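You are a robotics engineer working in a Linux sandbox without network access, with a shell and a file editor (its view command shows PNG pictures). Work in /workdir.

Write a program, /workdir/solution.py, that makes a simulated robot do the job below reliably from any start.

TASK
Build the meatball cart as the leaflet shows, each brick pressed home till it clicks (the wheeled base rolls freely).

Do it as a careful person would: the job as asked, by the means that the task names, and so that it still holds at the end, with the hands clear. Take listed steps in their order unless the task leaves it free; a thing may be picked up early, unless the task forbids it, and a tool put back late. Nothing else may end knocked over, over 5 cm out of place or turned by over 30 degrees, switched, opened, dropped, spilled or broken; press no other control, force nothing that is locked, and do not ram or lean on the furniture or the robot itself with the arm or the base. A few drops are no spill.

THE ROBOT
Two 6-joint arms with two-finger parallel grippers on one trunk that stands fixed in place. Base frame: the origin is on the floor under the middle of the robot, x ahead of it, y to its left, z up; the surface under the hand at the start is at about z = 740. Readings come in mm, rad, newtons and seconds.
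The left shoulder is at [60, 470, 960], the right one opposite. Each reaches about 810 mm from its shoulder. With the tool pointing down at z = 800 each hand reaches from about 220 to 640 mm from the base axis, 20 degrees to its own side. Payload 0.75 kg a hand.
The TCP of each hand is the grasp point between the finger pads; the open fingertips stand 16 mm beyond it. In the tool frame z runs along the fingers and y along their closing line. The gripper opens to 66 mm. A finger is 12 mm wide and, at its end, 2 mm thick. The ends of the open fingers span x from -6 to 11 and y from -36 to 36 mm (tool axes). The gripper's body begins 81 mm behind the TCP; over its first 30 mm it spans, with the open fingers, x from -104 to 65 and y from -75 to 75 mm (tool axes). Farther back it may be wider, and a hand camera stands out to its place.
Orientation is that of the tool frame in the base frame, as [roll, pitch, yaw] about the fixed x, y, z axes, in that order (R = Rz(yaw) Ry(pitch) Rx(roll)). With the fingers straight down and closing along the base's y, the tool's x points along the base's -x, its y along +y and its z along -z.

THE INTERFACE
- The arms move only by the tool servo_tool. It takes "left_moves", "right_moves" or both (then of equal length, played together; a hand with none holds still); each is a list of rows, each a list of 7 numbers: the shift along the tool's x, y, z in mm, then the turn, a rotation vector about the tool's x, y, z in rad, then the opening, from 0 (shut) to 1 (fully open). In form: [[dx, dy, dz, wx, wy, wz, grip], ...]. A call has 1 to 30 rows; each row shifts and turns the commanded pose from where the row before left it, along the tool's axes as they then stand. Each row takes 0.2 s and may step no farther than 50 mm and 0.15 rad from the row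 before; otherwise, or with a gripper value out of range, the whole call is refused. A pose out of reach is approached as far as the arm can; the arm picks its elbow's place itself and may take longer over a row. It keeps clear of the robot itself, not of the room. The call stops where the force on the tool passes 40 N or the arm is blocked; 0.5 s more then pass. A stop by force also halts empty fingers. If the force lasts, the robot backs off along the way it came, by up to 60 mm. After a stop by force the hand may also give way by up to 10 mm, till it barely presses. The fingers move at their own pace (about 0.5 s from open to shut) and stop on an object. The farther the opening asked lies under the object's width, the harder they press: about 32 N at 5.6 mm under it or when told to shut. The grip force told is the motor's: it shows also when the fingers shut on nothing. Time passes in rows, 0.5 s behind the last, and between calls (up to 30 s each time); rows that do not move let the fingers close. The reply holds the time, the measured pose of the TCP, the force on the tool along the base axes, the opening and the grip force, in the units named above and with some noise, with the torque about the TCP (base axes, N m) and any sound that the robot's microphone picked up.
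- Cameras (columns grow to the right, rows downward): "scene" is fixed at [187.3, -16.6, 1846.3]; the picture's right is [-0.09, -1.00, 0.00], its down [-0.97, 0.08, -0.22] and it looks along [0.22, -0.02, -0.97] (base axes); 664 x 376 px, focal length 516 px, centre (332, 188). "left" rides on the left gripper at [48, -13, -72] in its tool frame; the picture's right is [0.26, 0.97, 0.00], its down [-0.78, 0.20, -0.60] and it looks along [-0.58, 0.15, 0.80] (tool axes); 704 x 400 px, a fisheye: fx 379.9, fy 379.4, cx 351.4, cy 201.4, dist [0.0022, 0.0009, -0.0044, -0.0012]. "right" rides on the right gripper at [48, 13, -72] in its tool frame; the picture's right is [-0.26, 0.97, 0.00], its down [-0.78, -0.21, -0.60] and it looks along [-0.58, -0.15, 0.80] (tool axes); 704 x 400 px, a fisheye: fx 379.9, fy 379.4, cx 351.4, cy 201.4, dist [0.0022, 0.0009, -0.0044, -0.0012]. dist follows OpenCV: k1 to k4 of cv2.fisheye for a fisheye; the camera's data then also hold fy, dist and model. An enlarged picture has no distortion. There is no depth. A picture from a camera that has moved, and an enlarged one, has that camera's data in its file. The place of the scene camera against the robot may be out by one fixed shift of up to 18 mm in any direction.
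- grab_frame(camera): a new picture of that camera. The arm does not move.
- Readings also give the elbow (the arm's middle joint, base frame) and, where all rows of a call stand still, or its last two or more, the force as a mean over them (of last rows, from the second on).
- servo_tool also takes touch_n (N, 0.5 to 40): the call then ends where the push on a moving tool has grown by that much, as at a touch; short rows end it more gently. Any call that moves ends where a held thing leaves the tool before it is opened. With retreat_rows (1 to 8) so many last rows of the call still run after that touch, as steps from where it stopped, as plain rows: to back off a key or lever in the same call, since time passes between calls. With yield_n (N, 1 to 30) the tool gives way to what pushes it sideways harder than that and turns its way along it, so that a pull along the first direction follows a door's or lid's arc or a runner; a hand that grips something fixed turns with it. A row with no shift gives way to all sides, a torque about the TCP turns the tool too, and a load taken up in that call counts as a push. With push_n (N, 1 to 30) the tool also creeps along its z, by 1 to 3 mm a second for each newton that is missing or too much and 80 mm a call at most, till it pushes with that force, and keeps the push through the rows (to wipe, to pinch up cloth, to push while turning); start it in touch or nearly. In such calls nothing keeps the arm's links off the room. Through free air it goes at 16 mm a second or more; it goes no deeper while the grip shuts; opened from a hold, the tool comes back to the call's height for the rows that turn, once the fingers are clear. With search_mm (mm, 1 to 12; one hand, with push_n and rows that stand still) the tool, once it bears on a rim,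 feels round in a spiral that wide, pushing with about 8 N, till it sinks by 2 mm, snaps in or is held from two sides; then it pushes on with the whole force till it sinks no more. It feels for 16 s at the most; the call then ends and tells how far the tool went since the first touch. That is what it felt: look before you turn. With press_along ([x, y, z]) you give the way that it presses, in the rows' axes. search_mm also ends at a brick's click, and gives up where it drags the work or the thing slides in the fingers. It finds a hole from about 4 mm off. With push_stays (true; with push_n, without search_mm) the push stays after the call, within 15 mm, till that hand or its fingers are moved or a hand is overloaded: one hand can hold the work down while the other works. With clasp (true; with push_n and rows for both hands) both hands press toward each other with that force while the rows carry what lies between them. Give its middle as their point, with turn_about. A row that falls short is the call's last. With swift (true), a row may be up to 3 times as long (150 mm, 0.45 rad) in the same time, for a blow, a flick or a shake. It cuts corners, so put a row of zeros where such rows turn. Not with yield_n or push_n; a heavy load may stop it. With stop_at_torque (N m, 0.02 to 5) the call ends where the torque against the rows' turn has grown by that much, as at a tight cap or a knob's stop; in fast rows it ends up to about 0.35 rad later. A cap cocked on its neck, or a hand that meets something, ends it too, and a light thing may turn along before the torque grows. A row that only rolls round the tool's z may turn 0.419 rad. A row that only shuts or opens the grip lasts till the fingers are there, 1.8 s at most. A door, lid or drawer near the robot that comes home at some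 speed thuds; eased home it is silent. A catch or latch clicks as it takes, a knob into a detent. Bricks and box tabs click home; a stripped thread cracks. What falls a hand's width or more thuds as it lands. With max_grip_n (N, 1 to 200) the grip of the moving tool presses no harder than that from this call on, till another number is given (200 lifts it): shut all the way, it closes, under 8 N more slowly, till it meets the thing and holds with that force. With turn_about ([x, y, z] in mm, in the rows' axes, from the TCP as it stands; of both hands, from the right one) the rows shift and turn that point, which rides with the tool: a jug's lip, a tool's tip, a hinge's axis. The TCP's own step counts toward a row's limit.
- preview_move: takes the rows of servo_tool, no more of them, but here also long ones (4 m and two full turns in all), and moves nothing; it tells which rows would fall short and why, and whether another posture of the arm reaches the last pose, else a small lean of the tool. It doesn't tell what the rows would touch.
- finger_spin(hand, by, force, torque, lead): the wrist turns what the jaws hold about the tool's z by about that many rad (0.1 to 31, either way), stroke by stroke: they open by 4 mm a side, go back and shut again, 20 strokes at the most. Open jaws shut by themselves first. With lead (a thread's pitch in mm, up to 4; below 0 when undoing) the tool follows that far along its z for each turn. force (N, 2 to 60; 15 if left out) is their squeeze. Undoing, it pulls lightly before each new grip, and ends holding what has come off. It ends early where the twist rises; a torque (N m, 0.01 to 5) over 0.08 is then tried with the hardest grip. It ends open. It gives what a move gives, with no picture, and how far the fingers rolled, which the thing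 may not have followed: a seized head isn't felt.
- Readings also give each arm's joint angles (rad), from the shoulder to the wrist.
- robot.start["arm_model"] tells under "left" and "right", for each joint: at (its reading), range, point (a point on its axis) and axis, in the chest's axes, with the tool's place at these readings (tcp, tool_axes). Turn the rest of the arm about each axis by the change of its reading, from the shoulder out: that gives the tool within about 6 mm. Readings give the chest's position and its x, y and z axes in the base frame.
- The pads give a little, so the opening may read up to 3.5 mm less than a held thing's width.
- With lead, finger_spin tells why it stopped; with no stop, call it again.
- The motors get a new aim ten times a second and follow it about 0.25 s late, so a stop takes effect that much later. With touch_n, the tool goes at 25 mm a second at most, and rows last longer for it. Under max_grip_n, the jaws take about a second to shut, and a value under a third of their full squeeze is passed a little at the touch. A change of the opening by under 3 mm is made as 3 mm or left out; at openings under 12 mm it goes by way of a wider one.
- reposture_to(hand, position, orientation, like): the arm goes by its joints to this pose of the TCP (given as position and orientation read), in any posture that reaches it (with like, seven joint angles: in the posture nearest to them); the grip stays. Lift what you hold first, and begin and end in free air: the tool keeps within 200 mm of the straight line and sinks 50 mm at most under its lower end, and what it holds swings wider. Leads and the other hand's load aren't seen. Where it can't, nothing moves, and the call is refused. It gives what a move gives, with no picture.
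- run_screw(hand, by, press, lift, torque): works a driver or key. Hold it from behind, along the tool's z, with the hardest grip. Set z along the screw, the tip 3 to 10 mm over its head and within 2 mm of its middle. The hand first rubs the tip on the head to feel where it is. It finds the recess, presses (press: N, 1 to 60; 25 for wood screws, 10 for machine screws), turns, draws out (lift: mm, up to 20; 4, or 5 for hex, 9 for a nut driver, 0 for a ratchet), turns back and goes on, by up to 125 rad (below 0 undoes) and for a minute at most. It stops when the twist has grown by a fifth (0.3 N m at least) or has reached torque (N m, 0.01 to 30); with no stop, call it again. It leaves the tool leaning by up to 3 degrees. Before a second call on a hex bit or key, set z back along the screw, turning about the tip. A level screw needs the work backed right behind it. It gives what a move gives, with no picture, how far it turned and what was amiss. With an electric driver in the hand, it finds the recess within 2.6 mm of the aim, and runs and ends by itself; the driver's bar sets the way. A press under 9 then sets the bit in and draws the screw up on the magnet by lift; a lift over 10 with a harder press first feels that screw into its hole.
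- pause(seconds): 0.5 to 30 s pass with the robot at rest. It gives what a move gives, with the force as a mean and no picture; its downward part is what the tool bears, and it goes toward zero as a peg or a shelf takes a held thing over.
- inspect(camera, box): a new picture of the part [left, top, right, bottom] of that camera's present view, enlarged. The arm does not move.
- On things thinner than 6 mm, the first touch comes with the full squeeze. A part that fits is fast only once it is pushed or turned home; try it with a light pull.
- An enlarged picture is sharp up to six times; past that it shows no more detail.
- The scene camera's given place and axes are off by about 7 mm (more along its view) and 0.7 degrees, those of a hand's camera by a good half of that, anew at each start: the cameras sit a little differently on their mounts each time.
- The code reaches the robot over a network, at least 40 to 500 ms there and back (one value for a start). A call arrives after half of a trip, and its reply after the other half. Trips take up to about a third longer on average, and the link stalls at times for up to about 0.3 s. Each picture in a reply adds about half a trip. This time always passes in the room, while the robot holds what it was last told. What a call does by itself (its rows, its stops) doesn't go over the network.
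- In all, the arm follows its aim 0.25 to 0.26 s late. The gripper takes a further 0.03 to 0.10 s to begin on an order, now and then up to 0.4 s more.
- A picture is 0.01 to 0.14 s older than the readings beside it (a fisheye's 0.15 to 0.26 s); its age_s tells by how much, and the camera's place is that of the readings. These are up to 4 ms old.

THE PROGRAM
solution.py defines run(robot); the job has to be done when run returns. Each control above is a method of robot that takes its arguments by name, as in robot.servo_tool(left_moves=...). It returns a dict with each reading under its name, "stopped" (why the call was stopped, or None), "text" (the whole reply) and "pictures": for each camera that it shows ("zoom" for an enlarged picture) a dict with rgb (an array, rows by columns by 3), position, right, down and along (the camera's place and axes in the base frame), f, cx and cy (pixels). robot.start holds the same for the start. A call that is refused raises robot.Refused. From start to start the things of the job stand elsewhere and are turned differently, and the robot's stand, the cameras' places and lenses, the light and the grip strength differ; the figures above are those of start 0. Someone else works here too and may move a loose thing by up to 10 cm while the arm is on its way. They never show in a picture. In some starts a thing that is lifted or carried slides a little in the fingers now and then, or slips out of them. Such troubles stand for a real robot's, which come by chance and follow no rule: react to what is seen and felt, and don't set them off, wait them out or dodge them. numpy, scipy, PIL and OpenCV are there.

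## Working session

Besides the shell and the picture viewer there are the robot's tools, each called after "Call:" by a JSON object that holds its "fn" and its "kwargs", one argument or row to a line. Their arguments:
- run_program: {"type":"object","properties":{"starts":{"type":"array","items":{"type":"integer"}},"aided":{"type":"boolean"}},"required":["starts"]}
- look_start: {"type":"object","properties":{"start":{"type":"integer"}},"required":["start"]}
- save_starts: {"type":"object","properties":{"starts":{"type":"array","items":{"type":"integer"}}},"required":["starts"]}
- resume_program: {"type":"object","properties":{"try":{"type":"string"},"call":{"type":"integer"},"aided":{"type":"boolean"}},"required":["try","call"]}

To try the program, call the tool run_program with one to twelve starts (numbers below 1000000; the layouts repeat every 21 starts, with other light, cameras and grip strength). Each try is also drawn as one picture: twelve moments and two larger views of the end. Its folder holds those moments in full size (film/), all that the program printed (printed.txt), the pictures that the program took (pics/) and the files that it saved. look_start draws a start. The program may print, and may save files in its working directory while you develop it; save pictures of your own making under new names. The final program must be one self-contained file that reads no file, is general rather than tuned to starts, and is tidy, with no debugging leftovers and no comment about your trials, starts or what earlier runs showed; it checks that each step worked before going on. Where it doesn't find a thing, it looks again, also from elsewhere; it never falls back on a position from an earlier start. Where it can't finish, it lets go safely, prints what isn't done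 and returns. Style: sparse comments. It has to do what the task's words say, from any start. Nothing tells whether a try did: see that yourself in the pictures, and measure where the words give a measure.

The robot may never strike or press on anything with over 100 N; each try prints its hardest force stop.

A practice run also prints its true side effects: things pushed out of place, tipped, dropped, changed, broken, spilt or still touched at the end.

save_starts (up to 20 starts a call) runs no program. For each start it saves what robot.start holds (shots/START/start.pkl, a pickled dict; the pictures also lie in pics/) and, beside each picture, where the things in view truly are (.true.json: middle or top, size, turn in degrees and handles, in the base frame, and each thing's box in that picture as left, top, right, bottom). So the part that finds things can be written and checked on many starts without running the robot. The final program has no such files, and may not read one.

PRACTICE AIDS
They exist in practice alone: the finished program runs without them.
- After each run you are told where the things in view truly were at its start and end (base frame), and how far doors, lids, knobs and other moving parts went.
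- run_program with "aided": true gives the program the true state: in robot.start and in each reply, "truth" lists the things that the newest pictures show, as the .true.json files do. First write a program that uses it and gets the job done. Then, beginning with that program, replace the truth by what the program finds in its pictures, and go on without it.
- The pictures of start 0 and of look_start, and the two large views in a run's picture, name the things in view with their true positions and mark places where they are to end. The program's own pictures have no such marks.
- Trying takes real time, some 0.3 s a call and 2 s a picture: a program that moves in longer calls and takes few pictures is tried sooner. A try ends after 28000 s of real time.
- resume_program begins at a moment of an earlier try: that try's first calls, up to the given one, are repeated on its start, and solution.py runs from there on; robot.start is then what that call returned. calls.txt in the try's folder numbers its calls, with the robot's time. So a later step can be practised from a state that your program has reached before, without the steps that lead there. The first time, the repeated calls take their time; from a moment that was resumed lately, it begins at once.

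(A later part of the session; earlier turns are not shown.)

```bash
cd /workdir; cat src/8_plan.py
```

```text
# ---------------------------------------------------------------- choosing grips and places

PUSH_REACH = 570.0
NO_WAY = 1e6
STUD_COST = 14
TILTS = (0, 0.13, -0.13, 0.28, -0.28, 0.45, -0.45, 0.62, -0.62, 0.76, -0.76)


class Grasp:
    """The fingertips' pose in a part's frame, the width between them, and how awkward that is."""

    def __init__(self, T, width, offset=0.0, cost=0.0):
        self.pose, self.width, self.offset = T, width, offset
        self.tilt = round(np.arcsin(T[2, 0]), 2)
        self.cost = cost + 0.3 * abs(offset) + 7 * abs(self.tilt)


def leaning(offset, height, tilt):
    return pose(rot(EY * tilt) @ DOWN, (offset, 0, height))


@functools.cache
def grasps(kind):
    found = []
    overlaps = (13, 9.5, 6.5) if kind.form in ("box", "round") and kind.height > PLATE else (7 if kind is BASE else 13,)
    for yaw in np.arange(0, 6.28, {"round": np.pi / 8, "slope": np.pi}.get(kind.form, np.pi / 2)):
        length, side = kind.half if abs(np.cos(yaw)) > 0.5 else kind.half[::-1]
        most = {"round": 2, "slope": 4}.get(kind.form, length - 5)
        for offset, overlap, tilt in itertools.product((0, 2, -2, 4, -4, 6, -6, 12, -12, 20, -20), overlaps, TILTS):
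            if side < 32 and abs(offset) <= most:
                height = max(kind.height - overlap, 0.8 + 5 * abs(np.sin(tilt)))
                cost = 0.35 * (13 - overlap) + 6 * (side > 30) + 2 * (side > length)
                found.append(Grasp(flat(0, 0, 0, yaw) @ leaning(offset, height, tilt), 2 * side, offset, cost))
    if kind is BASE:  # across two studs that stand corner to corner
        for yaw, tilt in itertools.product(np.arange(1, 8, 2) * np.pi / 4, TILTS):
            offset = np.clip(-8 * tilt, -3.8, 3.8)
            found.append(Grasp(flat(0, 0, DECK, yaw) @ leaning(offset, 0.5 + 5 * abs(np.sin(tilt)), tilt),
                               PITCH * np.sqrt(2) + 2 * STUD_R, offset, STUD_COST))
    return sorted(found, key=lambda grasp: grasp.cost)


def turns_of(kind):
    return [flat(0, 0, 0, yaw) for yaw in np.arange(0, 6.28, kind.period)]


class Move:
    """A hand takes a part with some grasp and opening, and brings it to a goal."""

    def __init__(self, cost, hand, part, grasp, opening, goal=None):
        self.cost, self.hand, self.part, self.grasp, self.opening, self.goal = cost, hand, part, grasp, opening, goal


def best(moves):
    return min((move for move in moves if move and move.cost < NO_WAY), key=lambda move: move.cost, default=None)


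def distances(points, point):
    return np.linalg.norm((points - point)[..., :2], axis=-1)


def excess(value, limit):
    return np.maximum(value - limit, 0)


def berth(kind):
    """How far from the cart's middle a part has to lie: the late ones are taken beside a tall cart."""
    return 130.0 if kind in (WINDOW, ROOF, RIDGE, SLOPE, LAMP) else 95.0


class Planner:
    def __init__(self, scene):
        self.scene = scene
        self.builder, self.site = None, None

    def room(self, hand, X, opening, blocks):
        """How far the open hand stays from everything at a pose."""
        points = hand_points(round(min(opening, OPEN), 1))
        placed = apply(X, points)
        return min(self.scene.clearance(placed, blocks), placed[points[:, 2] < -20, 2].min() - TABLE - 5)

    def strain(self, hand, X, reach=REACH):
        """A cost for postures near the arm's limits."""
        if not (hand.arm.reaches(X, reach) and hand.arm.reaches(shift(z=45) @ X, STRETCH - 5)):
            return NO_WAY
        q = np.abs(hand.arm.joints(X))
        return max(0, hand.arm.extent(X) - 535) / 15 + 0.3 * q[5] + 8 * max(0, q[5] - 2.7) + q[3]

    def take(self, hand, part, grasp, W=None):
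        X, blocks = (part.pose if W is None else W) @ grasp.pose, self.scene.blocks(without=part)
        cost, opening = self.strain(hand, X), None
        if cost < NO_WAY:
            for gap in (7.0, 5.0, 3.5, 2.5)[2 * (part.kind is BASE):]:
                opening = min(grasp.width + 2 * gap, OPEN)
                room = self.room(hand, X, opening, blocks)
                if room > min(gap, 4):
                    break
            cost += 0.4 * (7 - gap) + 2.5 * max(0, 3 - room) + NO_WAY * (room < 0.8)
        return Move(grasp.cost + cost, hand, part, grasp, opening)

    def seat_cost(self, hand, X, width):
        cost = self.strain(hand, X, PUSH_REACH)
        if cost < NO_WAY:
            room = self.room(hand, X, width + 4, self.scene.blocks())
            cost += 2 * max(0, 3.5 - room) + NO_WAY * (room < 1.0)
        return cost

    def seatings(self, hand, cart, kind, place):
        """The grasps with which a part can be pressed on, each with its cost and the part's pose on the cart."""
        found = []
        for grasp in grasps(kind):
            if abs(grasp.tilt) < 0.2 and abs(grasp.offset) < 8 and grasp.width < 60:
                cost, T = min(((self.seat_cost(hand, cart.pose @ place @ turn @ grasp.pose, grasp.width), place @ turn)
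                               for turn in turns_of(kind)), key=lambda option: option[0])
                if cost < NO_WAY:
                    found.append((grasp, cost + 20 * abs(grasp.tilt) + 0.3 * abs(grasp.offset), T))
        return sorted(found, key=lambda option: option[0].cost + option[1])

    def direct(self, hand, part, seatings, W=None):
        """The best way to take a part straight to its seat."""
        chosen = Move(NO_WAY, hand, part, None, None)
        for grasp, cost, T in seatings:
            if grasp.cost + cost > chosen.cost:
                break
            move = self.take(hand, part, grasp, W)
            move.cost, move.goal = move.cost + cost, T
            chosen = best([chosen, move]) or chosen
        return chosen

    def takes(self, part):
        """For each hand and lean of the hand, the best ways to take a part."""
        found = {}
        for hand, grasp in itertools.product(self.scene.hands, grasps(part.kind)):
            key = hand, grasp.tilt
            if key not in found or grasp.cost < found[key].cost:
                move = self.take(hand, part, grasp)
                found[key] = best([move, found.get(key, move)]) or move
        return sorted((move for move in found.values() if move.cost < NO_WAY), key=lambda move: move.cost)

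    def spots(self):
        """Points on the table, with their distances from its edge and from the leaflet."""
        scene = self.scene
        spots = np.array([(x, y, TABLE) for x in range(150, 760, 10) for y in range(-850, 851, 10)], float)
        spots = spots[scene.inset[cells_of(spots)] > 0]
        return spots, scene.inset[cells_of(spots)], scene.leaflet_gaps(spots)

    def set_down(self, take, spots, costs, blocks, yaws, judge, patience):
        """Completes a move with the best of some spots that the hand can serve; judge adds a cost for what follows."""
        hand, chosen = take.hand, None
        near = distances(spots, hand.arm.shoulder) < REACH + 5 + 215 * abs(np.sin(take.grasp.tilt))
        for n in np.flatnonzero(near)[np.argsort(costs[near])]:
            if patience < 0 or costs[n] >= NO_WAY or chosen and take.cost + costs[n] + 1.5 > chosen.cost:
                break
            goals = [flat(*spots[n], yaw) for yaw in yaws(spots[n])]
            strains = [self.strain(hand, W @ take.grasp.pose) for W in goals]
            for m in np.argsort(strains)[:3]:
                if strains[m] < NO_WAY and self.room(hand, goals[m] @ take.grasp.pose, take.grasp.width + 10, blocks) > 6:
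                    patience -= 1
                    move = copy.copy(take)
                    move.cost, move.goal = take.cost + costs[n] + strains[m] + judge(goals[m]), goals[m]
                    chosen = best([move, chosen or move])
        return chosen

    def transfer(self, part, judge=lambda W: 0.0, avoid=(), takes=None):
        """A move that brings a part to a free spot within the building hand's reach, or at least nearer to it."""
        spots, inset, leaflet = self.spots()
        size, blocks = np.hypot(*part.kind.sole[:, :2].T).max(), self.scene.blocks(without=part)
        bodies = np.array([other.blocks[0] for other in self.scene.parts if other is not part])
        gaps = block_gaps(spots, bodies).min(1) - size
        radius = distances(spots, self.builder.arm.shoulder)
        costs = (excess(radius, 520) / 12 + excess(300, radius) / 10 + excess(45, gaps) / 5 + excess(80, inset - size) / 12
                 + distances(spots, part.pose[:3, 3]) / 200 + NO_WAY * ((gaps < 14) | (inset < size + 20) | (leaflet < size + 30)))
        for point, keep_off in [(self.site[:3, 3], berth(part.kind)), *((point, 70) for point in avoid)]:
            spare = distances(spots, point) - size - keep_off
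            costs += excess(40, spare) / 8 + NO_WAY * (spare < 5)
        yaws = np.arange(12) * np.pi / 6
        return best(self.set_down(take, spots, costs, blocks, lambda spot: yaws, judge, 8) for take in takes or self.takes(part))

    def in_the_way(self, points):
        """For points on the table, how far inside the cart's berth there each loose part would lie."""
        parts = [part for part in self.scene.parts if part.kind.form != "base"]
        gaps = block_gaps(points, np.array([part.blocks[0] for part in parts]).reshape(-1, 7))
        return parts, np.array([berth(part.kind) for part in parts]) - gaps

    def choose_site(self, base):
        """Picks the hand that will build, and a roomy place where the base points at its shoulder."""
        spots, inset, leaflet = self.spots()
        parts, inside = self.in_the_way(spots)
        crowding = 5 * (inside > 0).sum(1) + (inside + 40).clip(0, 40).sum(1) / 25
        moves = []
        for take in self.takes(base):
            shoulder = take.hand.arm.shoulder
            radius = distances(spots, shoulder)
            far = sum(distances(part.pose[:3, 3], shoulder) > 560 for part in parts)
            costs = (far + crowding + excess(np.abs(radius - 410), 20) / 10 + excess(150, inset) / 10 + excess(200, leaflet) / 12
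                     + excess(150, np.abs(spots[:, 1]) + 0.5 * spots[:, 0] - 250) / 15 + distances(spots, base.pose[:3, 3]) / 300
                     + NO_WAY * ((radius > 485) | (inset < 95) | (leaflet < 110)))

            def yaws(spot):
                return np.arctan2(*(spot - shoulder)[1::-1]) + np.array([-0.4, 0.4, np.pi - 0.4, np.pi + 0.4])

            moves.append(self.set_down(take, spots, costs, np.zeros((0, 7)), yaws, lambda W: 0.0, 4))
        move = best(moves)
        if move:
            self.builder, self.site = move.hand, move.goal
        return move
```

```bash
cd /workdir; cat src/3_vision.py src/4_find.py; cat dev/show.py dev/n.sh dev/steps.py dev/rel.py dev/ed.py
```

```text
# ---------------------------------------------------------------- fitting shapes to pictures

WEIGHT = np.array([1.0, 1.0, 0.35, 0.35])
CONTRAST = 0.022


class Picture:
    """An enlarged, undistorted picture; T is the camera's pose as the robot reads it."""

    def __init__(self, data):
        self.rgb = np.ascontiguousarray(data["rgb"], np.uint8)
        self.f, self.centre = data["f"], np.array([data["cx"], data["cy"]]) - 0.5
        self.size = np.array(self.rgb.shape[1::-1])
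        u, _, v = np.linalg.svd(np.column_stack([data["right"], data["down"], data["along"]]))
        self.T = pose(u @ v, data["position"])
        self.gradients = {}

    def project(self, points):
        return points[..., :2] / np.maximum(points[..., 2:], 1.0) * self.f + self.centre

    def rays(self, pixels):
        xy = (np.asarray(pixels, float) - self.centre) / self.f
        return np.concatenate([xy, np.ones_like(xy[..., :1])], -1)

    def inside(self, pixels, margin=0):
        return ((pixels > margin) & (pixels < self.size - 1 - margin)).all(-1)

    def slopes(self, blur):
        """Gradients of the colours along columns and rows, as a share of the brightness nearby."""
        if blur not in self.gradients:
            image = cv2.GaussianBlur(self.rgb.astype(np.float32), (0, 0), blur)
            level = cv2.blur(cv2.dilate(image, np.ones((9, 9))), (3, 3)) + 15
            self.gradients[blur] = [cv2.Sobel(image, -1, *d, scale=blur / 8) / level for d in ((1, 0), (0, 1))]
        return self.gradients[blur]

    def response(self, pixels, normals, holes, blur):
        """Edge strength across the normals; a stud's hole counts only if it is dark inside."""
        where = np.ascontiguousarray(pixels, np.float32)
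        gx, gy = (cv2.remap(g, where, None, cv2.INTER_LINEAR) for g in self.slopes(blur))
        n = normals.astype(np.float32)
        across = gx * n[..., :1] + gy * n[..., 1:]
        along = gy * n[..., :1] - gx * n[..., 1:]
        size = np.sqrt(np.einsum("...i,...i", across, across) / 3)
        stray = np.sqrt(np.einsum("...i,...i", along, along) / 3)
        return np.maximum(size - 0.7 * stray, 0) * np.where(holes & (across @ np.ones(3, np.float32) < 0), 0, 1)


def edge_normals(points, tangents):
    d = tangents[..., :2] * points[..., 2:] - points[..., :2] * tangents[..., 2:]
    return unit(np.stack([-d[..., 1], d[..., 0]], -1))


def visible_edges(pic, shape, T, blockers=()):
    """Edge samples of a shape at pose T (camera frame) that nothing covers."""
    points, tangents, kinds = shape.edges(inv(T)[:3, 3])
    cam = apply(T, points)
    keep = (cam[:, 2] > 20) & pic.inside(pic.project(cam), 3)
    keep &= np.linalg.norm(np.cross(unit(cam), tangents @ T[:3, :3].T), axis=1) > 0.15
    for other, at in blockers:
        back = inv(at)
        keep[keep] = ~other.hides(back[:3, 3], apply(back, cam[keep]), 0.6)
    return points[keep], tangents[keep], kinds[keep]


def score_poses(pic, edges, poses, blur):
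    """How well the edge samples meet the picture's edges, for each of many poses."""
    pick = np.flatnonzero(edges[2] <= HOLE)
    pick = pick[np.unique(np.linspace(0, len(pick) - 1, 130).astype(int))]
    points, tangents, kinds = (a[pick] for a in edges)
    scores = []
    for chunk in np.array_split(np.asarray(poses, np.float32), len(poses) // 1500 + 1):
        turn = chunk[:, :3, :3].transpose(0, 2, 1)
        cam = points.astype(np.float32) @ turn + chunk[:, None, :3, 3]
        r = pic.response(pic.project(cam), edge_normals(cam, tangents.astype(np.float32) @ turn), kinds == HOLE, blur)
        scores.append((r / (r + 2 * CONTRAST)).mean(1))
    return np.concatenate(scores)


class Fit:
    """A pose in the camera's frame, the share and number of edge samples that it meets, and its covariance."""

    def __init__(self, T, support=0.0, count=0, samples=0, cover=np.eye(6) * 1e4):
        self.T, self.support, self.count, self.samples, self.cover = T, support, count, samples, cover


def refine(pic, shape, T, blockers, prior, doubt):
    """Moves the shape onto the edges nearby. doubt is the covariance of the prior pose, in the shape's axes."""
    stiff = np.linalg.inv(doubt)
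    for reach in (2.0, 1.3, 0.8, 0.5):
        if reach in (2.0, 0.8):
            points, tangents, kinds = visible_edges(pic, shape, T, blockers)
        if len(points) < 12:
            return Fit(T)
        cam = apply(T, points)
        scale = pic.f / np.median(cam[:, 2])
        width = max(2.5, reach * scale)
        steps = np.linspace(-width, width, 2 * int(min(width * 1.5, 14)) + 1)
        pixels, normals = pic.project(cam), edge_normals(cam, tangents @ T[:3, :3].T)
        r = pic.response(pixels[:, None] + normals[:, None] * steps[:, None], normals[:, None],
                         (kinds == HOLE)[:, None], 1.6 if width > 8 else 1.0)
        low, mid, high = r[:, :-2], r[:, 1:-1], r[:, 2:]
        strength = np.where((mid > low) & (mid >= high), mid ** 2 / (mid ** 2 + CONTRAST ** 2), 0)
        peak = ((high - low) / (4 * mid - 2 * low - 2 * high + 1e-9)).clip(-1, 1)
        offsets = steps[1:-1] + (steps[1] - steps[0]) * peak
        rank = strength * np.sqrt(mid)
        rows = np.arange(len(points))
        for soft in (0.7, 0.5, 0.35, 0.25):
            tolerance = max(0.8, soft * width)
            cam = apply(T, points)
            miss = offsets - ((pic.project(cam) - pixels) * normals).sum(1)[:, None]
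            best = (rank / (1 + (miss / tolerance) ** 2)).argmax(1)
            miss, sure = miss[rows, best], strength[rows, best]
            weight = WEIGHT[kinds] * sure / (1 + (miss / tolerance) ** 2) ** 2 / 4
            lever = np.c_[normals, -(normals * cam[:, :2]).sum(1) / cam[:, 2]] * (pic.f / cam[:, 2:]) @ T[:3, :3]
            A = np.c_[lever, np.cross(points, lever)]
            H = A.T @ (A * weight[:, None]) + stiff
            T = T @ from_twist(np.linalg.solve(H, A.T @ (weight * miss) - stiff @ twist(inv(prior) @ T)))
    main = kinds <= HOLE
    met = (sure * (np.abs(miss) < max(1.0, 0.25 * scale)))[main].sum()
    refine.detail = points, kinds, miss, sure, lever  # dbg
    return Fit(T, met / max(main.sum(), 1), met, len(points), np.linalg.inv(H))


def pose_grid(shifts, turns):
    poses = np.array([pose(rot(turn)) for turn in turns])[:, None].repeat(len(shifts), 1)
    poses[..., :3, 3] = shifts
    return poses.reshape(-1, 4, 4)


def search(pic, shape, T, poses, blockers, doubt, tries=2):
    """Refines the best few of many poses near T."""
    edges = visible_edges(pic, shape, T, blockers)
    if (edges[2] <= HOLE).sum() < 20:
        return Fit(T)
    scores = score_poses(pic, edges, poses, 3.0 if pic.f / np.linalg.norm(T[:3, 3]) > 2.6 else 1.6)
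    fits = []
    for _ in range(tries):
        start = poses[scores.argmax()]
        fits.append(refine(pic, shape, start, blockers, start, doubt))
        scores[np.linalg.norm((poses - start)[:, :3, [0, 3]] * (15, 1), axis=(1, 2)) < 3] = 0
    return max(fits, key=lambda fit: fit.support)


def spread(*sigmas):
    return np.diag(np.square(sigmas, dtype=float))


# ---------------------------------------------------------------- finding parts on the table

TABLE = 740.0
SHRINK = 2

# Ranges of log(R/G), log(B/G) and log G, taken against the table's wood.
COLOURS = {
    "wood": ((-0.13, 0.24), (-0.24, 0.17), (-1.1, 0.4)),
    "yellow": ((-0.08, 0.42), (-9, -0.26), (-1.4, 0.6)),
    "green": ((-9, -0.17), (-9, 0.1), (-1.4, 0.7)),
    "orange": ((0.26, 1.15), (-9, 0.05), (-1.5, 0.4)),
    "red": ((0.3, 9), (-0.3, 0.8), (-3.5, 0.2)),
    "brown": ((0.05, 0.9), (-0.5, 0.5), (-3.5, -0.7)),
    "blue": ((-9, -0.05), (0.68, 9), (-3.5, 0.5)),
    "white": ((-0.42, 0.02), (0.17, 0.75), (-0.55, 9)),
    "grey": ((-0.42, 0.02), (0.17, 0.75), (-1.4, 0.3)),
    "dark": ((-0.42, 0.1), (0.1, 0.8), (-9, -0.4)),
}


def swell(mask, by):
    disc = cv2.getStructuringElement(cv2.MORPH_ELLIPSE, (2 * abs(by) + 1,) * 2)
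    return (cv2.dilate if by > 0 else cv2.erode)(mask.astype(np.uint8), disc) > 0


def blobs(mask):
    count, labels = cv2.connectedComponents(mask.astype(np.uint8))
    return (labels == n for n in range(1, count))


def share(mask, within):
    return mask[within].mean() if within.any() else 0.0


def silhouette(pic, solids, T):
    """The shrunken picture's pixels that convex solids cover."""
    mask = np.zeros(pic.size[::-1] // SHRINK, np.uint8)
    for corners in solids:
        cam = apply(T, corners)
        if cam[:, 2].min() > -20 and cam[:, 2].max() > 20:
            pixels = ((pic.project(cam) + 0.5) / SHRINK - 0.5).clip(-1500, 1500)
            cv2.fillConvexPoly(mask, cv2.convexHull((pixels * 16).astype(np.int32)), 1, shift=4)
    return mask > 0


class View:
    """A picture sorted into colours, with its camera's true pose; slack is the doubt about that, in rad."""

    def __init__(self, pic, camera, slack, blockers):
        self.pic, self.camera, self.slack, self.blockers = pic, camera, slack, blockers
        self.covered = np.zeros(pic.size[::-1] // SHRINK, bool)
        for shape, T in blockers:
            self.covered |= swell(silhouette(pic, shape.solids(), T), 3)
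        self.taken = np.zeros_like(self.covered)
        rgb = cv2.resize(pic.rgb, pic.size // SHRINK, interpolation=cv2.INTER_AREA).astype(np.float32) + 8
        r, g, b = rgb.transpose(2, 0, 1)
        rough = (g > 0.72 * r) & (g < 0.95 * r) & (b > 0.35 * r) & (b < 0.68 * r) & (r > 110) & ~self.covered
        logs = np.log(rgb / (np.median(rgb[rough], 0) if rough.mean() > 0.03 else (200, 160, 104)))
        self.tones = np.stack([logs[..., 0] - logs[..., 1], logs[..., 2] - logs[..., 1], logs[..., 1]], -1)
        self.colour = {name: ~self.covered & (cv2.inRange(self.tones, *np.array(box, float).T.copy()) > 0)
                       for name, box in COLOURS.items()}
        self.colour["any"] = ~self.covered & ~self.colour["wood"]
        busy = cv2.blur(np.abs(logs[..., 1] - cv2.GaussianBlur(logs[..., 1], (0, 0), 1.5)), (5, 5))
        self.wood = self.colour["wood"] & (busy < 0.045)

    def mask_out(self, mask):
        self.covered |= mask
        for pixels in (self.wood, *self.colour.values()):
            pixels &= ~mask

    def on_plane(self, cells, z):
        """Where the rays through pixels of the shrunken picture meet a level plane."""
        rays = self.pic.rays((np.asarray(cells) + 0.5) * SHRINK - 0.5) @ self.camera[:3, :3].T
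        return self.camera[:3, 3] + rays * ((z - self.camera[2, 3]) / np.minimum(rays[..., 2], -0.05))[..., None]

    def ground(self):
        return self.on_plane(np.indices(self.covered.shape)[::-1].transpose(1, 2, 0), TABLE)

    def cover(self, kind, W):
        return silhouette(self.pic, kind.bulk, inv(self.camera) @ W)

    def guesses(self, kind, blob, taken):
        """Poses on the table whose outline suits a blob of colour, the best first."""
        cells = np.argwhere(blob)[:, ::-1]
        middle = self.on_plane(cells.mean(0), TABLE + kind.height / 2)
        evidence = np.where(self.covered | taken, 0, np.where(self.wood, -0.7, self.colour[kind.colour]))
        evidence, found = evidence.astype(np.float32), []
        steps = 1 if kind.form == "round" else int(kind.period * np.hypot(*kind.half) / 5)
        for yaw in np.arange(steps) * kind.period / steps:
            inner = self.cover(kind, flat(*middle[:2], TABLE, yaw))
            if not 0.3 * inner.sum() < len(cells) < 12 * inner.sum():
                return []
            x, y, w, h = cv2.boundingRect(swell(inner, 4).astype(np.uint8))
            inner = inner[y:y + h, x:x + w]
            stamp = np.where(inner, 1.0, np.where(swell(inner, 1), 0, np.where(swell(inner, 4), -0.25, 0)))
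            (x0, y0), (x1, y1) = cells.min(0) - (w // 2, h // 2), cells.max(0) + (w // 2, h // 2)
            field = cv2.copyMakeBorder(evidence, h, h + 1, w, w + 1, cv2.BORDER_CONSTANT)
            field = field[y0 + h:y1 + h + 2, x0 + w:x1 + w + 2]
            score = cv2.matchTemplate(field, (stamp / inner.sum()).astype(np.float32), cv2.TM_CCORR)
            _, best, _, at = cv2.minMaxLoc(score)
            place = self.on_plane(cells.mean(0) + at + (x0 - x, y0 - y), TABLE + kind.height / 2)
            found.append((best, flat(*place[:2], TABLE, yaw)))
        found.sort(key=lambda f: -f[0])
        return [W for score, W in found[:4] if score > max(0.45, found[0][0] - 0.12)]

    def fit(self, kind, W, span, turns, taken, tries=1):
        """Searches round a pose on the table for a part's edges, and judges the fit by its colours too."""
        T = inv(self.camera) @ W
        towards = inv(T)[:3, 3] - EZ * kind.height
        grid = np.arange(-span, span + 0.1, 1.5)
        depths = (-self.slack, 0, self.slack) if self.slack > 0.015 else (0,)
        poses = T @ pose_grid([(x, y, 0) + towards * z for x in grid for y in grid for z in depths], np.outer(turns, EZ))
        lift = np.linalg.norm(towards) * self.slack + 0.5
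        fit = search(self.pic, kind.shape, T, poses, self.blockers, spread(9, 9, lift, self.slack, self.slack, 0.15), tries)
        fit.kind, fit.pose, fit.mask = kind, self.camera @ fit.T, silhouette(self.pic, kind.bulk, fit.T)
        clear = ~self.covered & ~taken
        inside, ring = swell(fit.mask, -1) & clear, swell(fit.mask, 5) & ~swell(fit.mask, 2) & clear
        fit.share = fit.samples / max(len(kind.shape.edges(inv(fit.T)[:3, 3])[0]), 1)
        spill = 0 if kind.colour == "any" else share(self.colour[kind.colour], ring)
        fit.match = (min(1, 0.4 + share(self.colour[kind.colour], inside)) * min(1, 1.3 - spill)
                     * np.exp(-((fit.pose[2, 3] - TABLE) / (3 * lift + 8)) ** 2))
        fit.quality = fit.support * fit.match * min(1, 0.3 + fit.share)
        if kind.colour in ("white", "grey") and inside.any():
            light = np.tanh(5 * np.percentile(self.tones[inside, 2], 70))
            fit.quality *= 0.85 + 0.15 * (light if kind.colour == "white" else -light)
        return fit

    def detect(self, kinds):
        """The parts that stand upright on the table, apart from those already taken."""
        found = []
        for colour in dict.fromkeys(kind.colour for kind in kinds):
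            for blob in blobs(swell(swell(swell(self.colour[colour] & ~self.taken, 1), -3), 2)):
                near = swell(blob, 6) & ~swell(blob, 2) & ~self.covered
                taken = self.taken
                while (blob & ~taken).sum() > 40 and share(self.colour["wood"], near) > 0.25:
                    fits = [self.fit(kind, W, 3.0, kind.turns, taken) for kind in kinds if kind.colour == colour
                            for W in self.guesses(kind, blob & ~taken, taken)]
                    fits = [fit for fit in fits if fit.quality > 0.42 and (fit.mask & blob & ~taken).sum() > 30]
                    if not fits:
                        break
                    found += fits
                    taken = taken | swell(max(fits, key=merit).mask, 2)
        kept = []
        for fit in sorted(found, key=merit, reverse=True):
            fit.votes = {}
            first = next((other for other in kept if share(other.mask, fit.mask) > 0.4), fit)
            if first is fit:
                kept.append(fit)
            if share(fit.mask, first.mask) > 0.6:
                first.votes.setdefault(fit.kind, fit.quality ** 2)
        return kept


def merit(fit):
    return fit.quality * fit.count ** 0.25
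# show.py run calls [o=overlay] [z=zoom on focus]
import sys
exec(open('/workdir/dev/load.py').read())
ims=[];opt=sys.argv[-1] if not sys.argv[-1][0].isdigit() else '';args=sys.argv[1:-1] if opt else sys.argv[1:]
for run,calls in zip(args[::2],args[1::2]):
  run=glob.glob(f'/workdir/runs/{run}*')[0];TR=load_trace(run)
  for c in map(int,calls.split(',')):
    pic=load_pic(run,c);T=[t for t in TR if t[0]=='track' and t[2]==c]
    items=[(kind_of(t[3]).shape,t[4]) for t in T]+[(kind_of(t[3]).shape,t[4]) for t in TR if t[0]=='held' and t[2]==c]
    sc=2 if 'z' in opt else 1
    im=overlay(pic,items if 'o' in opt else [],sc)
    if 'g' in opt: im=(255*(im/255.)**.6).astype(np.uint8)
    if 'z' in opt:
        f=[(kind_of(t[3]),t[4]) for t in TR if t[0]=='held' and t[2]==c]+[(kind_of(t[3]),t[4]) for t in T if t[9]]
        u,v=(pic.project(apply(f[0][1],[0,0,f[0][0].height/2]))*2).clip(250,1408-250).astype(int) if f else (704,704);im=im[v-250:v+250,u-250:u+250].copy()
    if 's' in opt: im=cv2.resize(im,None,fx=.7,fy=.7,interpolation=cv2.INTER_AREA)
    cv2.putText(im,str(c),(5,25),0,.9,(255,255,0),2);ims.append(im)
sheet(ims,'/tmp/s.png',min(len(ims),4 if ('z' in opt or 's' in opt) else 3))
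#!/bin/bash
# n.sh run [pattern to drop]
cut -c1-150 /workdir/runs/$1*/notes.txt | grep -v -E "  at .*\] \[.* [3-6]\.\]|dropped|fingers (l|r)|held|found|look|heard|shut|down|${2:-xxxx}" | sed -E 's/ +/ /g; s/\[ /[/g; s/ \]/]/g; s/([0-9]\.[0-9])[0-9]+/\1/g; s/\.([] ])/\1/g; s/ (brick|plate)//; s/^\[([0-9]+)\]/\1/'
import sys
exec(open('/workdir/dev/load.py').read())
np.set_printoptions(precision=1,floatmode='fixed',sign=' ')
TR=load_trace(glob.glob(f'/workdir/runs/{sys.argv[1]}*')[0]);a,b=int(sys.argv[2]),int(sys.argv[3]);p=None
f=lambda v:' '.join(f'{x:5.1f}' for x in v)
for t in TR:
    if t[0]=='step':
        if a<=t[1]<=b and p: print(t[1],'daim',f((t[3]-p[3])*1e3),'|dq',f((t[4]-p[4])*1e3),'|lead',f((t[3]-t[4])*1e3),'|d',f((t[5]-p[5])[:3,3]))
        p=t
    if t[0]=='crept' and a<=t[1]<=b: print('crept',t[3],t[4]*DEG,t[5])
import sys
exec(open('/workdir/dev/load.py').read())
for run in sys.argv[1:]:
    run=glob.glob(f'/workdir/runs/{run}*')[0];TR=load_trace(run)
    seen={int(l[1:l.index(']')]):l.split()[1] for l in open(run+'/notes.txt') if ' seen ' in l or ' thread ' in l}
    for c in seen:
        h=[t for t in TR if t[0]=='held' and t[2]==c];k=[t for t in TR if t[0]=='track' and t[2]==c and t[9]]
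        if not h or not k: continue
        n=0 if isinstance(k[0][3],str) else k[0][3]
        rel=inv(k[0][4])@h[0][4]
        place=min((T for _,kind,T in LEAFLET if kind.name==h[0][3]),key=lambda T:np.linalg.norm(T[:3,3]-rel[:3,3]))
        g=gap_between(nearest_turn(place,rel,BYNAME[h[0][3]].period),rel)
        print(c,seen[c],h[0][3][:8],g*DEG,'sup',round(h[0][5],2),round(k[0][5],2),round(k[0][7]))
def sub(f,a,b):
    f='/workdir/src/'+f+'.py';s=open(f).read(); assert s.count(a)==1,(f,a,s.count(a)); open(f,'w').write(s.replace(a,b))
def cut(f,a,b,new):
    "replace from the start of a up to (not including) b; b=None: to the end"
    f='/workdir/src/'+f+'.py';s=open(f).read(); assert s.count(a)==1,(f,a,s.count(a));i=s.index(a);j=len(s) if b is None else s.index(b,i+1)
    open(f,'w').write(s[:i]+new+s[j:])
```

```bash
cd /workdir; dev/n.sh 022_start2 | awk '/DONE 8/{f=1} f' | head -60; ls runs/022_start2 | head -40
```

```text
370 DONE 8 white round cpu 63
370 pick orange 2x2 right [566 -2] cost 10 tilt -0.6 off 0 z 6.2 open 45.6
377 put orange 2x2 [420 -100]
384 pick orange 2x2 right [422 -99] cost 1 tilt -0.0 off 0 z 9.7 open 45.6
392 mount orange 2x2 gate 19.2 [-1.8 0 0] roll -0.3
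402 thread 3 [-0.6 0.2 14.4 0.0 -0.1 0.1] [1 -1 4]
406 land 1 [-0.2 0.4 4.0] 8.9 -> [0.9 -0.0 3.9] 17.6 
407 seen [-4.7 -0.1 1.5 -0.7 -0.9 -0.3] 0.4 220
410 seen [-4.0 -0.7 6.4 -0.7 -1.1 -0.3] 0.3 200
416 land 2 [2.2 -0.1 3.9] 9.6 -> [4.1 -0.2 3.7] 18.2 
417 seen [5.2 0.0 4.2 -0.3 -0.3 0.0] 0.3 137
420 seen [-5.1 -1.3 6.9 0.3 1.1 -1.0] 0.1 79
427 land 5 [4.9 1.5 7.2] 26.9 -> [4.9 1.5 7.2] 26.9 
428 seen [4.7 2.4 5.4 -0.0 0.5 -0.4] 0.1 57
431 seen [-4.2 -0.9 8.5 0.0 0.1 0.3] 0.3 127
431 put orange 2x2 [460 -720]
438 pick orange 2x2 right [459 -720] cost 2 tilt -0.0 off 0 z 9.7 open 45.6
446 mount orange 2x2 gate 19.2 [-1.8 0 0] roll -0.3
456 thread 3 [-1.1 0.2 14.5 0.2 0.1 0.1] [3 -1 5]
460 land 0 [0.9 -0.2 4.2] 9.1 -> [1.2 -0.4 3.9] 18.7 
461 seen [-5.7 -0.4 3.3 -0.2 -0.5 -0.3] 0.6 336
464 seen [-3.8 -0.0 5.4 -0.4 -0.3 -0.2] 0.4 241
472 land 4 [2.1 0.2 4.1] 7.8 -> [2.1 0.0 3.7] 17.5 
473 seen [-4.4 0.1 0.9 -0.8 -0.8 -0.7] 0.3 197
476 seen [-6.0 -1.0 9.3 -0.4 -0.0 -0.0] 0.4 236
484 land 5 [3.8 0.9 3.8] 15.1 -> [3.9 0.9 3.8] 18.0 
485 seen [-5.6 0.7 3.4 -0.3 -0.3 -0.0] 0.6 333
488 seen [-4.8 -1.3 5.2 -0.3 -0.2 -0.3] 0.4 242
495 land 3 [2.0 -0.0 3.9] 7.9 -> [2.5 -0.2 3.5] 19.7 
496 seen [-5.8 0.1 4.3 -0.0 -0.2 -0.0] 0.7 421
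499 seen [-3.7 -0.9 6.2 -0.6 -0.6 -0.1] 0.4 225
509 land 5 [1.7 -0.4 3.8] 10.0 -> [1.9 -0.7 3.4] 20.1 
510 seen [-4.7 -1 1.9 -0.5 -0.7 -0.1] 0.4 226
513 seen [-5.2 -1.1 3.1 -0.6 -0.6 0.2] 0.4 222
521 land 5 [-1.3 -0.2 3.6] 14.5 -> [1.1 -0.3 3.3] 18.5 
522 seen [1.4 0.1 3.8 -0.4 0.2 -0.0] 0.3 142
525 seen [1.1 -1.8 6.3 0.1 -0.1 -0.2] 0.3 145
533 land 5 [-0.7 0.1 3.8] 11.8 -> [0.8 0.1 3.3] 18.7 
534 seen [-5.7 0.2 4.2 -0.0 -0.1 0.0] 0.7 406
537 seen [-3.9 -0.1 9.0 -0.0 -0.0 -0.0] 0.6 336
545 land 4 [1.5 -0.5 4.0] 9.0 -> [1.9 -0.7 3.5] 20.0 
546 seen [-5.4 -0.8 4.2 -0.1 -0.2 -0.1] 0.7 400
549 seen [-5.5 -0.8 5.9 0.0 -0.0 0.3] 0.7 410
555 land 2 [0.8 0.1 4.2] 7.4 -> [1.8 0.2 3.8] 19.0 
556 seen [-5.0 0.4 4.2 -0.0 -0.3 -0.0] 0.7 399
559 seen [-5.5 -0.4 5.6 0.1 0.0 -0.1] 0.7 397
566 land 2 [0.9 -0.1 4.1] 6.5 -> [2.0 -0.1 3.4] 19.0 
567 seen [-5.3 0.0 3.2 -0.3 -0.5 -0.1] 0.6 324
570 seen [-3.5 -1.1 5.5 -0.4 -0.4 -1.0] 0.4 201
579 land 5 [2.2 0.0 3.6] 11.2 -> [2.4 -0.0 3.3] 19.6 
580 seen [-3.3 0.3 4.1 -0.2 -0.9 -0.0] 0.7 384
583 seen [-3.9 -0.2 6.3 0.3 0.2 -0.0] 0.7 383
592 land 5 [1.7 -0.0 4.1] 8.7 -> [1.7 -0.2 3.7] 18.7 
593 seen [-3.8 -0.2 4.1 -0.1 -0.6 -0.0] 0.7 399
596 seen [-3.6 -0.1 5.0 0.3 0.0 0.0] 0.7 379
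604 land 4 [1.9 0.1 3.7] 9.1 -> [3.0 -0.0 3.3] 19.3 
605 seen [-2.1 0.2 4.1 -0.1 -0.5 0.1] 0.7 367
608 seen [-2.2 0.4 4.8 0.3 0 0.0] 0.7 377
613 land 1 [2.5 -0.6 3.9] 8.8 -> [2.2 -0.7 3.5] 20.4 
614 seen [-4.2 -0.6 4.1 -0.0 -0.2 -0.0] 0.7 387
calls.txt
ck_113.pkl
ck_136.pkl
ck_207.pkl
ck_214.pkl
ck_226.pkl
ck_233.pkl
ck_249.pkl
ck_271.pkl
ck_309.pkl
ck_315.pkl
ck_329.pkl
ck_336.pkl
ck_349.pkl
ck_356.pkl
ck_370.pkl
ck_392.pkl
ck_446.pkl
ck_55.pkl
ck_62.pkl
ck_650.pkl
ck_77.pkl
ck_99.pkl
film
film.png
notes.txt
pics
printed.txt
solution.py
trace.pkl
```

View /workdir/start0/pics/000_scene.png

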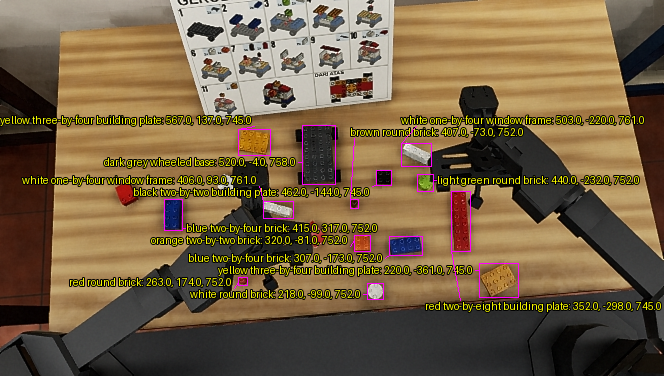

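```bash
cd /workdir; cut -c1-170 runs/022_start5/notes.txt | awk '/DONE 3/{f=1} f' | head -50; echo ------; dev/n.sh 022_start0 | awk '/DONE 3/{f=1} f' | head -24
```

```text
[176] DONE 3 green round brick cpu 44
[176] pick yellow 3x4 plate left [490. 487.] cost 6 tilt -0.0 off 4 z 0.8 open 61.6
[178]   look yellow 3x4 plate (0.79, 217)
[179]   at [-0.54  0.35  1.29] [3. 1. 4.]
[180]   shut 46.7 28.2
[182]   held 0.74 191 [-0.43  0.03 -0.09  0.43  0.24  0.33] | slid 0.75 
[182]   look  
[182] mount yellow 3x4 plate gate 4.3 [0. 0. 0.] roll 1.95
[185]   held 0.8 208 [-0.35  0.   -0.22  0.29  0.46  0.14] | slid 0.79 
[185]   look cart (0.68, 164)
[187]   held 0.77 200 [-0.33  0.02 -0.25  0.21  0.49  0.16] | slid 0.76 
[187]   look cart (0.79, 185)
[194]   land 5 [ 4.94 -0.71  9.56] 27.7 -> [ 4.94 -0.71  9.56] 27.7 
[195] TROUBLE the yellow 3x4 plate is not seen in the fingers
[197] pick yellow 3x4 plate right [ 369. -365.] cost 10 tilt -0.13 off 0 z 1.4 open 61.6
[199]   look yellow 3x4 plate (0.79, 220)
[200]   at [ 0.35 -3.07  1.28] [ 1. -0. 10.]
[201]   at [0.49 3.64 1.04] [-7. -2. 11.]
[202]   at [1.18 0.42 0.84] [-9. -3. 17.]
[203]   shut 46.7 27.5
[205]   held 0.82 209 [ 0.14 -0.03  0.07 -0.09 -0.27  0.16] | slid 0.82 
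[205]   look  
[205] put yellow 3x4 plate [340.  30.]
[208]   held 0.84 214 [ 0.22 -0.06  0.07 -0.01 -0.14  0.23] | slid 0.84 
[208]   look  
[209]   down [-2.48 -4.06  0.18 -0.24  0.07  0.29] [ -7.7 -13.    6. ]
[213]   look yellow 3x4 plate (0.86, 230)
[213] pick yellow 3x4 plate left [344.  37.] cost 6 tilt -0.0 off 4 z 0.8 open 61.6
[216]   look yellow 3x4 plate (0.85, 235)
[217]   at [-1.03 -0.63  0.56] [-1.  0.  9.]
[218]   shut 46.7 28.3
[220]   held 0.81 213 [-0.31 -0.02  0.29 -0.03  0.1  -0.32] | slid 0.81 
[220]   look  
[220] mount yellow 3x4 plate gate 4.3 [0. 0. 0.] roll 1.94
[222]   held 0.78 205 [-0.17 -0.04  0.15  0.08  0.38 -0.34] | slid 0.78 
[222]   look cart (0.62, 157)
[224]   held 0.79 206 [-0.18 -0.05  0.13  0.06  0.29 -0.33] | slid 0.79 
[224]   look cart (0.62, 147)
[231]   land 5 [ 4.59  1.79 10.2 ] 36.7 -> [ 4.59  1.79 10.2 ] 36.7 
[232]   held 0.76 198 [-0.53 -0.02 -3.    0.99 -0.27 -0.52] | slid 0.79 
[232]   seen [ 2.67  0.53  5.48 -0.41 -0.46  0.03] 0.35 70
[235]   held 0.75 196 [-0.51 -0.05 -3.04  1.01 -0.27 -0.53] | slid 0.77 
[235]   seen [-5.88 -0.24  3.73  0.2  -0.52 -0.13] 0.37 80
[235]   look cart (0.77, 185)
[242]   land 5 [ 6.85  1.53 11.13] 34.9 -> [ 6.85  1.53 11.13] 34.9 
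[243]   held 0.27 68 [ 0.44 -0.15 -1.14  0.01  1.29  0.43] | slid 0.77 [-0.41 -0.04 -3.91  0.54 -0.62 -0.46]
[243]   seen [2.13 1.39 3.87 0.03 0.41 0.26] 0.42 76
[246]   held 0.77 205 [ 0.01 -0.03 -0.04  0.2  -0.02  0.01] | slid 0.79 
[246]   seen [ 3.59  1.59  5.27 -0.2   0.47  0.1 ] 0.34 64
[246]   weak 0.34 0.99 62
------
167 DONE 3 green round cpu 42
167 pick yellow 3x4 right [224 -359] cost 6 tilt -0.0 off 4 z 0.8 open 61.6
175 at [-2.2 9.9 89.4] [3 4 1]
181 TROUBLE the fingers do not get round the yellow 3x4
181 pick yellow 3x4 right [223 -359] cost 6 tilt -0.0 off 4 z 0.8 open 61.6
196 TROUBLE the fingers do not get round the yellow 3x4
196 pick yellow 3x4 right [224 -359] cost 6 tilt -0.0 off 4 z 0.8 open 61.6
211 TROUBLE the fingers do not get round the yellow 3x4
211 pick yellow 3x4 right [224 -359] cost 6 tilt -0.0 off 4 z 0.8 open 61.6
226 TROUBLE the fingers do not get round the yellow 3x4
226 pick yellow 3x4 right [224 -359] cost 6 tilt -0.0 off 4 z 0.8 open 61.6
241 TROUBLE the fingers do not get round the yellow 3x4
241 pick yellow 3x4 right [224 -359] cost 6 tilt -0.0 off 4 z 0.8 open 61.6
256 TROUBLE the fingers do not get round the yellow 3x4
256 pick yellow 3x4 right [224 -359] cost 6 tilt -0.0 off 4 z 0.8 open 61.6
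266 at [9.1 -41.7 184.0] [-0 -1 2]
267 at [-15.8 47.3 141.4] [6 4 2]
271 at [-14.1 47.2 141.8] [5 4 2]
271 TROUBLE the fingers do not get round the yellow 3x4
271 pick yellow 3x4 right [224 -359] cost 6 tilt -0.0 off 4 z 0.8 open 61.6
280 at [-17.2 48.3 146.6] [4 4 2]
282 at [-17.3 49.6 145.7] [6 4 2]
284 at [-18.6 49.1 150.2] [5 3 2]
286 at [-17.7 49.6 146.3] [5 6 1]
```

```bash
cd /workdir; python3 dev/show.py 022_start5 187,195,232 og && echo ok; python3 dev/steps.py 022_start5 186 195 | cut -c1-160; python3 dev/steps.py 022_start0 166 176 | cut -c1-170
```

```text
ok
186 daim   4.6  48.5   0.5  -4.0 -20.7  15.8 |dq  -0.0  25.3   2.8  -0.6 -15.0  13.0 |lead   5.6  -0.4  -7.7  -5.9  -2.8  10.5 |d  -1.3   1.0 -11.1
188 daim  -0.6   2.8  -0.3   0.2  -1.1  -6.3 |dq   0.6   4.0  -9.0  -1.1   0.2   4.0 |lead   4.4  -1.6   0.9  -4.6  -4.2   0.2 |d   2.4  -1.8   0.3
189 daim   1.4  -1.1   5.1  -2.1  -3.1  -3.2 |dq   1.9 -10.6   4.9  -2.9 -12.1  -4.3 |lead   3.9   7.9   1.1  -3.9   4.8   1.3 |d   2.0  -1.1   3.2
190 daim  -0.1   4.6   0.7   0.1   4.1   0.1 |dq  -0.1   1.3  -2.6  -4.0  12.0  -0.0 |lead   4.0  11.1   4.3   0.2  -3.1   1.4 |d  -1.8   0.5  -0.0
191 daim  -0.0   2.3   1.2   1.3  -1.2   0.1 |dq  -2.4   0.4   0.9   3.0  -1.3  -4.3 |lead   6.4  13.1   4.6  -1.5  -3.0   5.8 |d  -0.4  -0.3  -0.4
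192 daim   0.7   2.2   0.9   0.4  -0.8   1.4 |dq  -0.5   1.6  -2.8   0.7   0.2   3.0 |lead   7.7  13.7   8.4  -1.8  -3.9   4.1 |d   0.6  -0.6  -0.0
193 daim   0.9   1.7   1.8   0.2  -0.8   0.5 |dq   2.0  -5.4  12.8  -0.6  -3.8   5.9 |lead   6.6  20.8  -2.6  -1.0  -0.9  -1.3 |d  -2.4   2.7  -0.8
194 daim   0.2  17.7   1.7   0.1 -17.8  -1.0 |dq  -4.7   1.6   0.0  -1.7 -24.2  -4.8 |lead  11.4  36.8  -0.9   0.8   5.5   2.5 |d   2.6  -4.7  -0.5
166 daim   0.1 -76.0 -21.9  -0.4  78.4   0.6 |dq  -3.9 -64.1 -17.7   6.0  78.8 -10.6 |lead   4.3 -22.4 -18.0  -6.2   0.5  11.3 |d   0.2  -0.7  31.6
168 daim 1042.5 -508.9 895.9 -23.0 -373.9 -1248.5 |dq 1047.0 -539.3 880.3 -36.8 -360.1 -1225.8 |lead  -0.3   7.9  -2.4   7.7 -13.3 -11.3 |d -222.5 282.7 -11.6
170 daim  -4.7 285.4  24.0  -6.7 -284.6   9.5 |dq  -1.8   0.1   2.1   1.2 -10.0  -2.6 |lead  -3.2 293.3  19.5  -0.2 -287.8   0.8 |d   0.4   0.6  -0.1
171 daim  -2.2 203.5  17.2  -1.9 -196.7   2.9 |dq   0.3   0.2   0.4  -0.0  -0.5   0.3 |lead  -5.7 496.5  36.4  -2.0 -484.0   3.3 |d  -0.1  -0.0  -0.1
172 daim   2.2 -200.3 -17.2   0.6 193.5   0.5 |dq  12.5 -128.7 -77.8  -5.2 182.0   8.2 |lead -16.0 425.0  97.0   3.8 -472.5  -4.3 |d   9.7   8.8  41.9
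173 daim -11.1 293.4  71.4   1.8 -323.8  -3.1 |dq -12.6  50.4  90.0   8.8 -121.1 -15.2 |lead -14.5 668.0  78.4  -3.3 -675.1   7.8 |d -15.3 -12.8 -28.6
174 daim  11.1 -290.2 -84.8  -1.8 320.6   3.1 |dq  20.5 -86.4 -192.4 -14.4 228.9  14.5 |lead -23.9 464.2 186.1   9.3 -583.4  -3.7 |d  32.5  26.6  60.6
175 daim -14.8 316.7 147.7   5.4 -401.8  -0.6 |dq -10.9   3.5 202.8  11.0 -148.4  -3.8 |lead -27.8 777.3 131.0   3.8 -836.9  -0.5 |d -41.5 -32.1 -46.9
176 daim  14.8 -313.5 -147.7  -5.4 398.6   0.1 |dq  20.8 -18.1 -267.2 -18.0 213.1   6.5 |lead -33.8 481.9 250.4  16.4 -651.4  -6.9 |d  50.2  40.1  66.7
```

View /tmp/s.png

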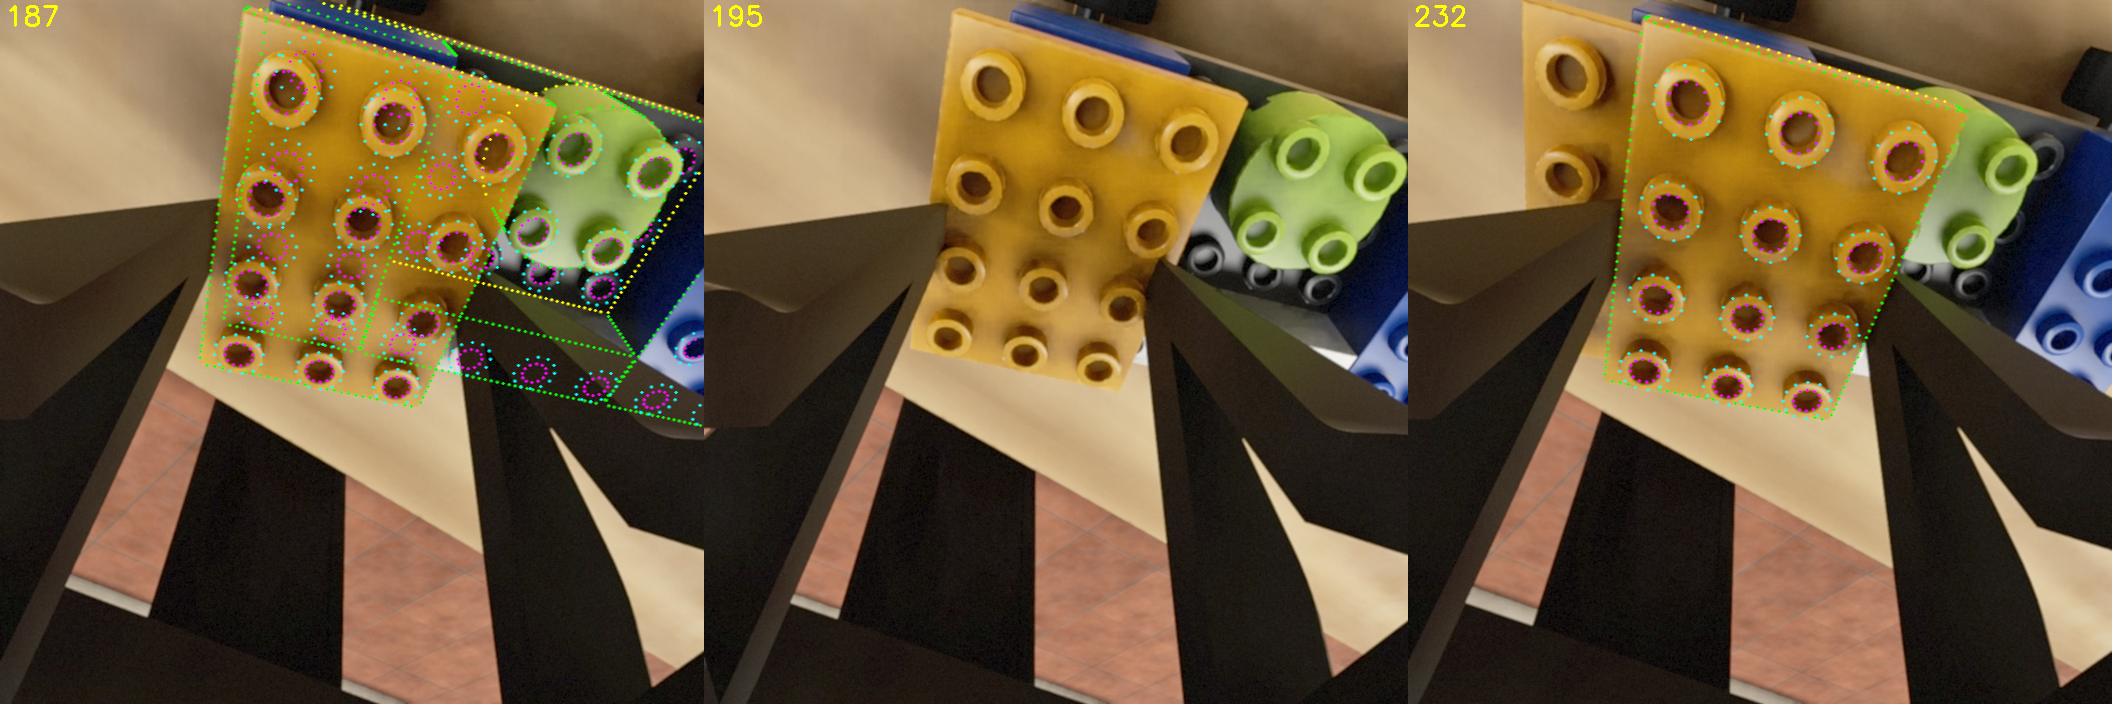

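```bash
cd /workdir; cut -c1-170 runs/022_start5/notes.txt | awk '/DONE 1/{f=1} /DONE 3/{f=0} f' | grep -v -E "held|  look|  at " | head -40; cat runs/022_start5/printed.txt | tail -5;  python3 dev/show.py 022_start5 152,176,185 og && echo ok
```

```text
[104] DONE 1 blue 2x4 brick cpu 35
[104] pick white 1x4 brick left [482.  11.] cost 9 tilt 0.45 off 0 z 6.2 open 29.6
[108]   shut 14.6 27.8
[110] put white 1x4 brick [380. 520.]
[113]   down [-1.33  0.56  0.2   0.26  0.35 -0.14] [-9.6 -2.2  6. ]
[117] pick white 1x4 brick left [382. 519.] cost 1 tilt -0.0 off 0 z 9.7 open 29.6
[121]   shut 14.4 28.0
[123] mount white 1x4 brick gate 19.2 [0. 0. 0.] roll 0.29
[131]   thread 1 [ 0.77  0.18 14.    0.04 -0.06 -0.07] [ 2. -2.  5.]
[134] heard click
[134]   land 0 [1.53 0.21 3.56] 8.5 -> [0.27 0.29 0.32] 13.8 CLICK
[138] DONE 2 white 1x4 brick cpu 38
[138] pick green round brick right [ 635. -316.] cost 6 tilt -0.28 off 0 z 6.2 open 45.6
[144]   shut 30.6 27.3
[146] put green round brick [370.  40.]
[150]   down [-0.83 -0.33  0.31  0.06  0.16  0.08] [ -6.6 -12.    8.7]
[154] pick green round brick left [371.  42.] cost 2 tilt -0.0 off 0 z 9.7 open 45.6
[160]   shut 30.4 28.2
[162] mount green round brick gate 4.3 [0. 0. 0.] roll -0.01
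[172] heard click
[172]   land 2 [0.51 0.71 3.42] 8.4 -> [-1.04  0.97  0.32] 19.9 CLICK
    self.play(aims + aims[-1:] * still)
    ~~~~~~~~~^^^^^^^^^^^^^^^^^^^^^^^^^^
  File "/workdir/src/6_hand.py", line 84, in play
    raise Trouble(self.reply["stopped"])
<run_path>.Trouble: stopped in row 6 (left hand): the force on the tool passed its limit at 55 N (the readings are from after the stop); the commanded pose is now the measured oneTraceback (most recent call last):
  File "/workdir/dev/show.py", line 8, in <module>
    pic=load_pic(run,c);T=[t for t in TR if t[0]=='track' and t[2]==c]
  File "<string>", line 28, in load_pic
ValueError: 152 is not in list
```

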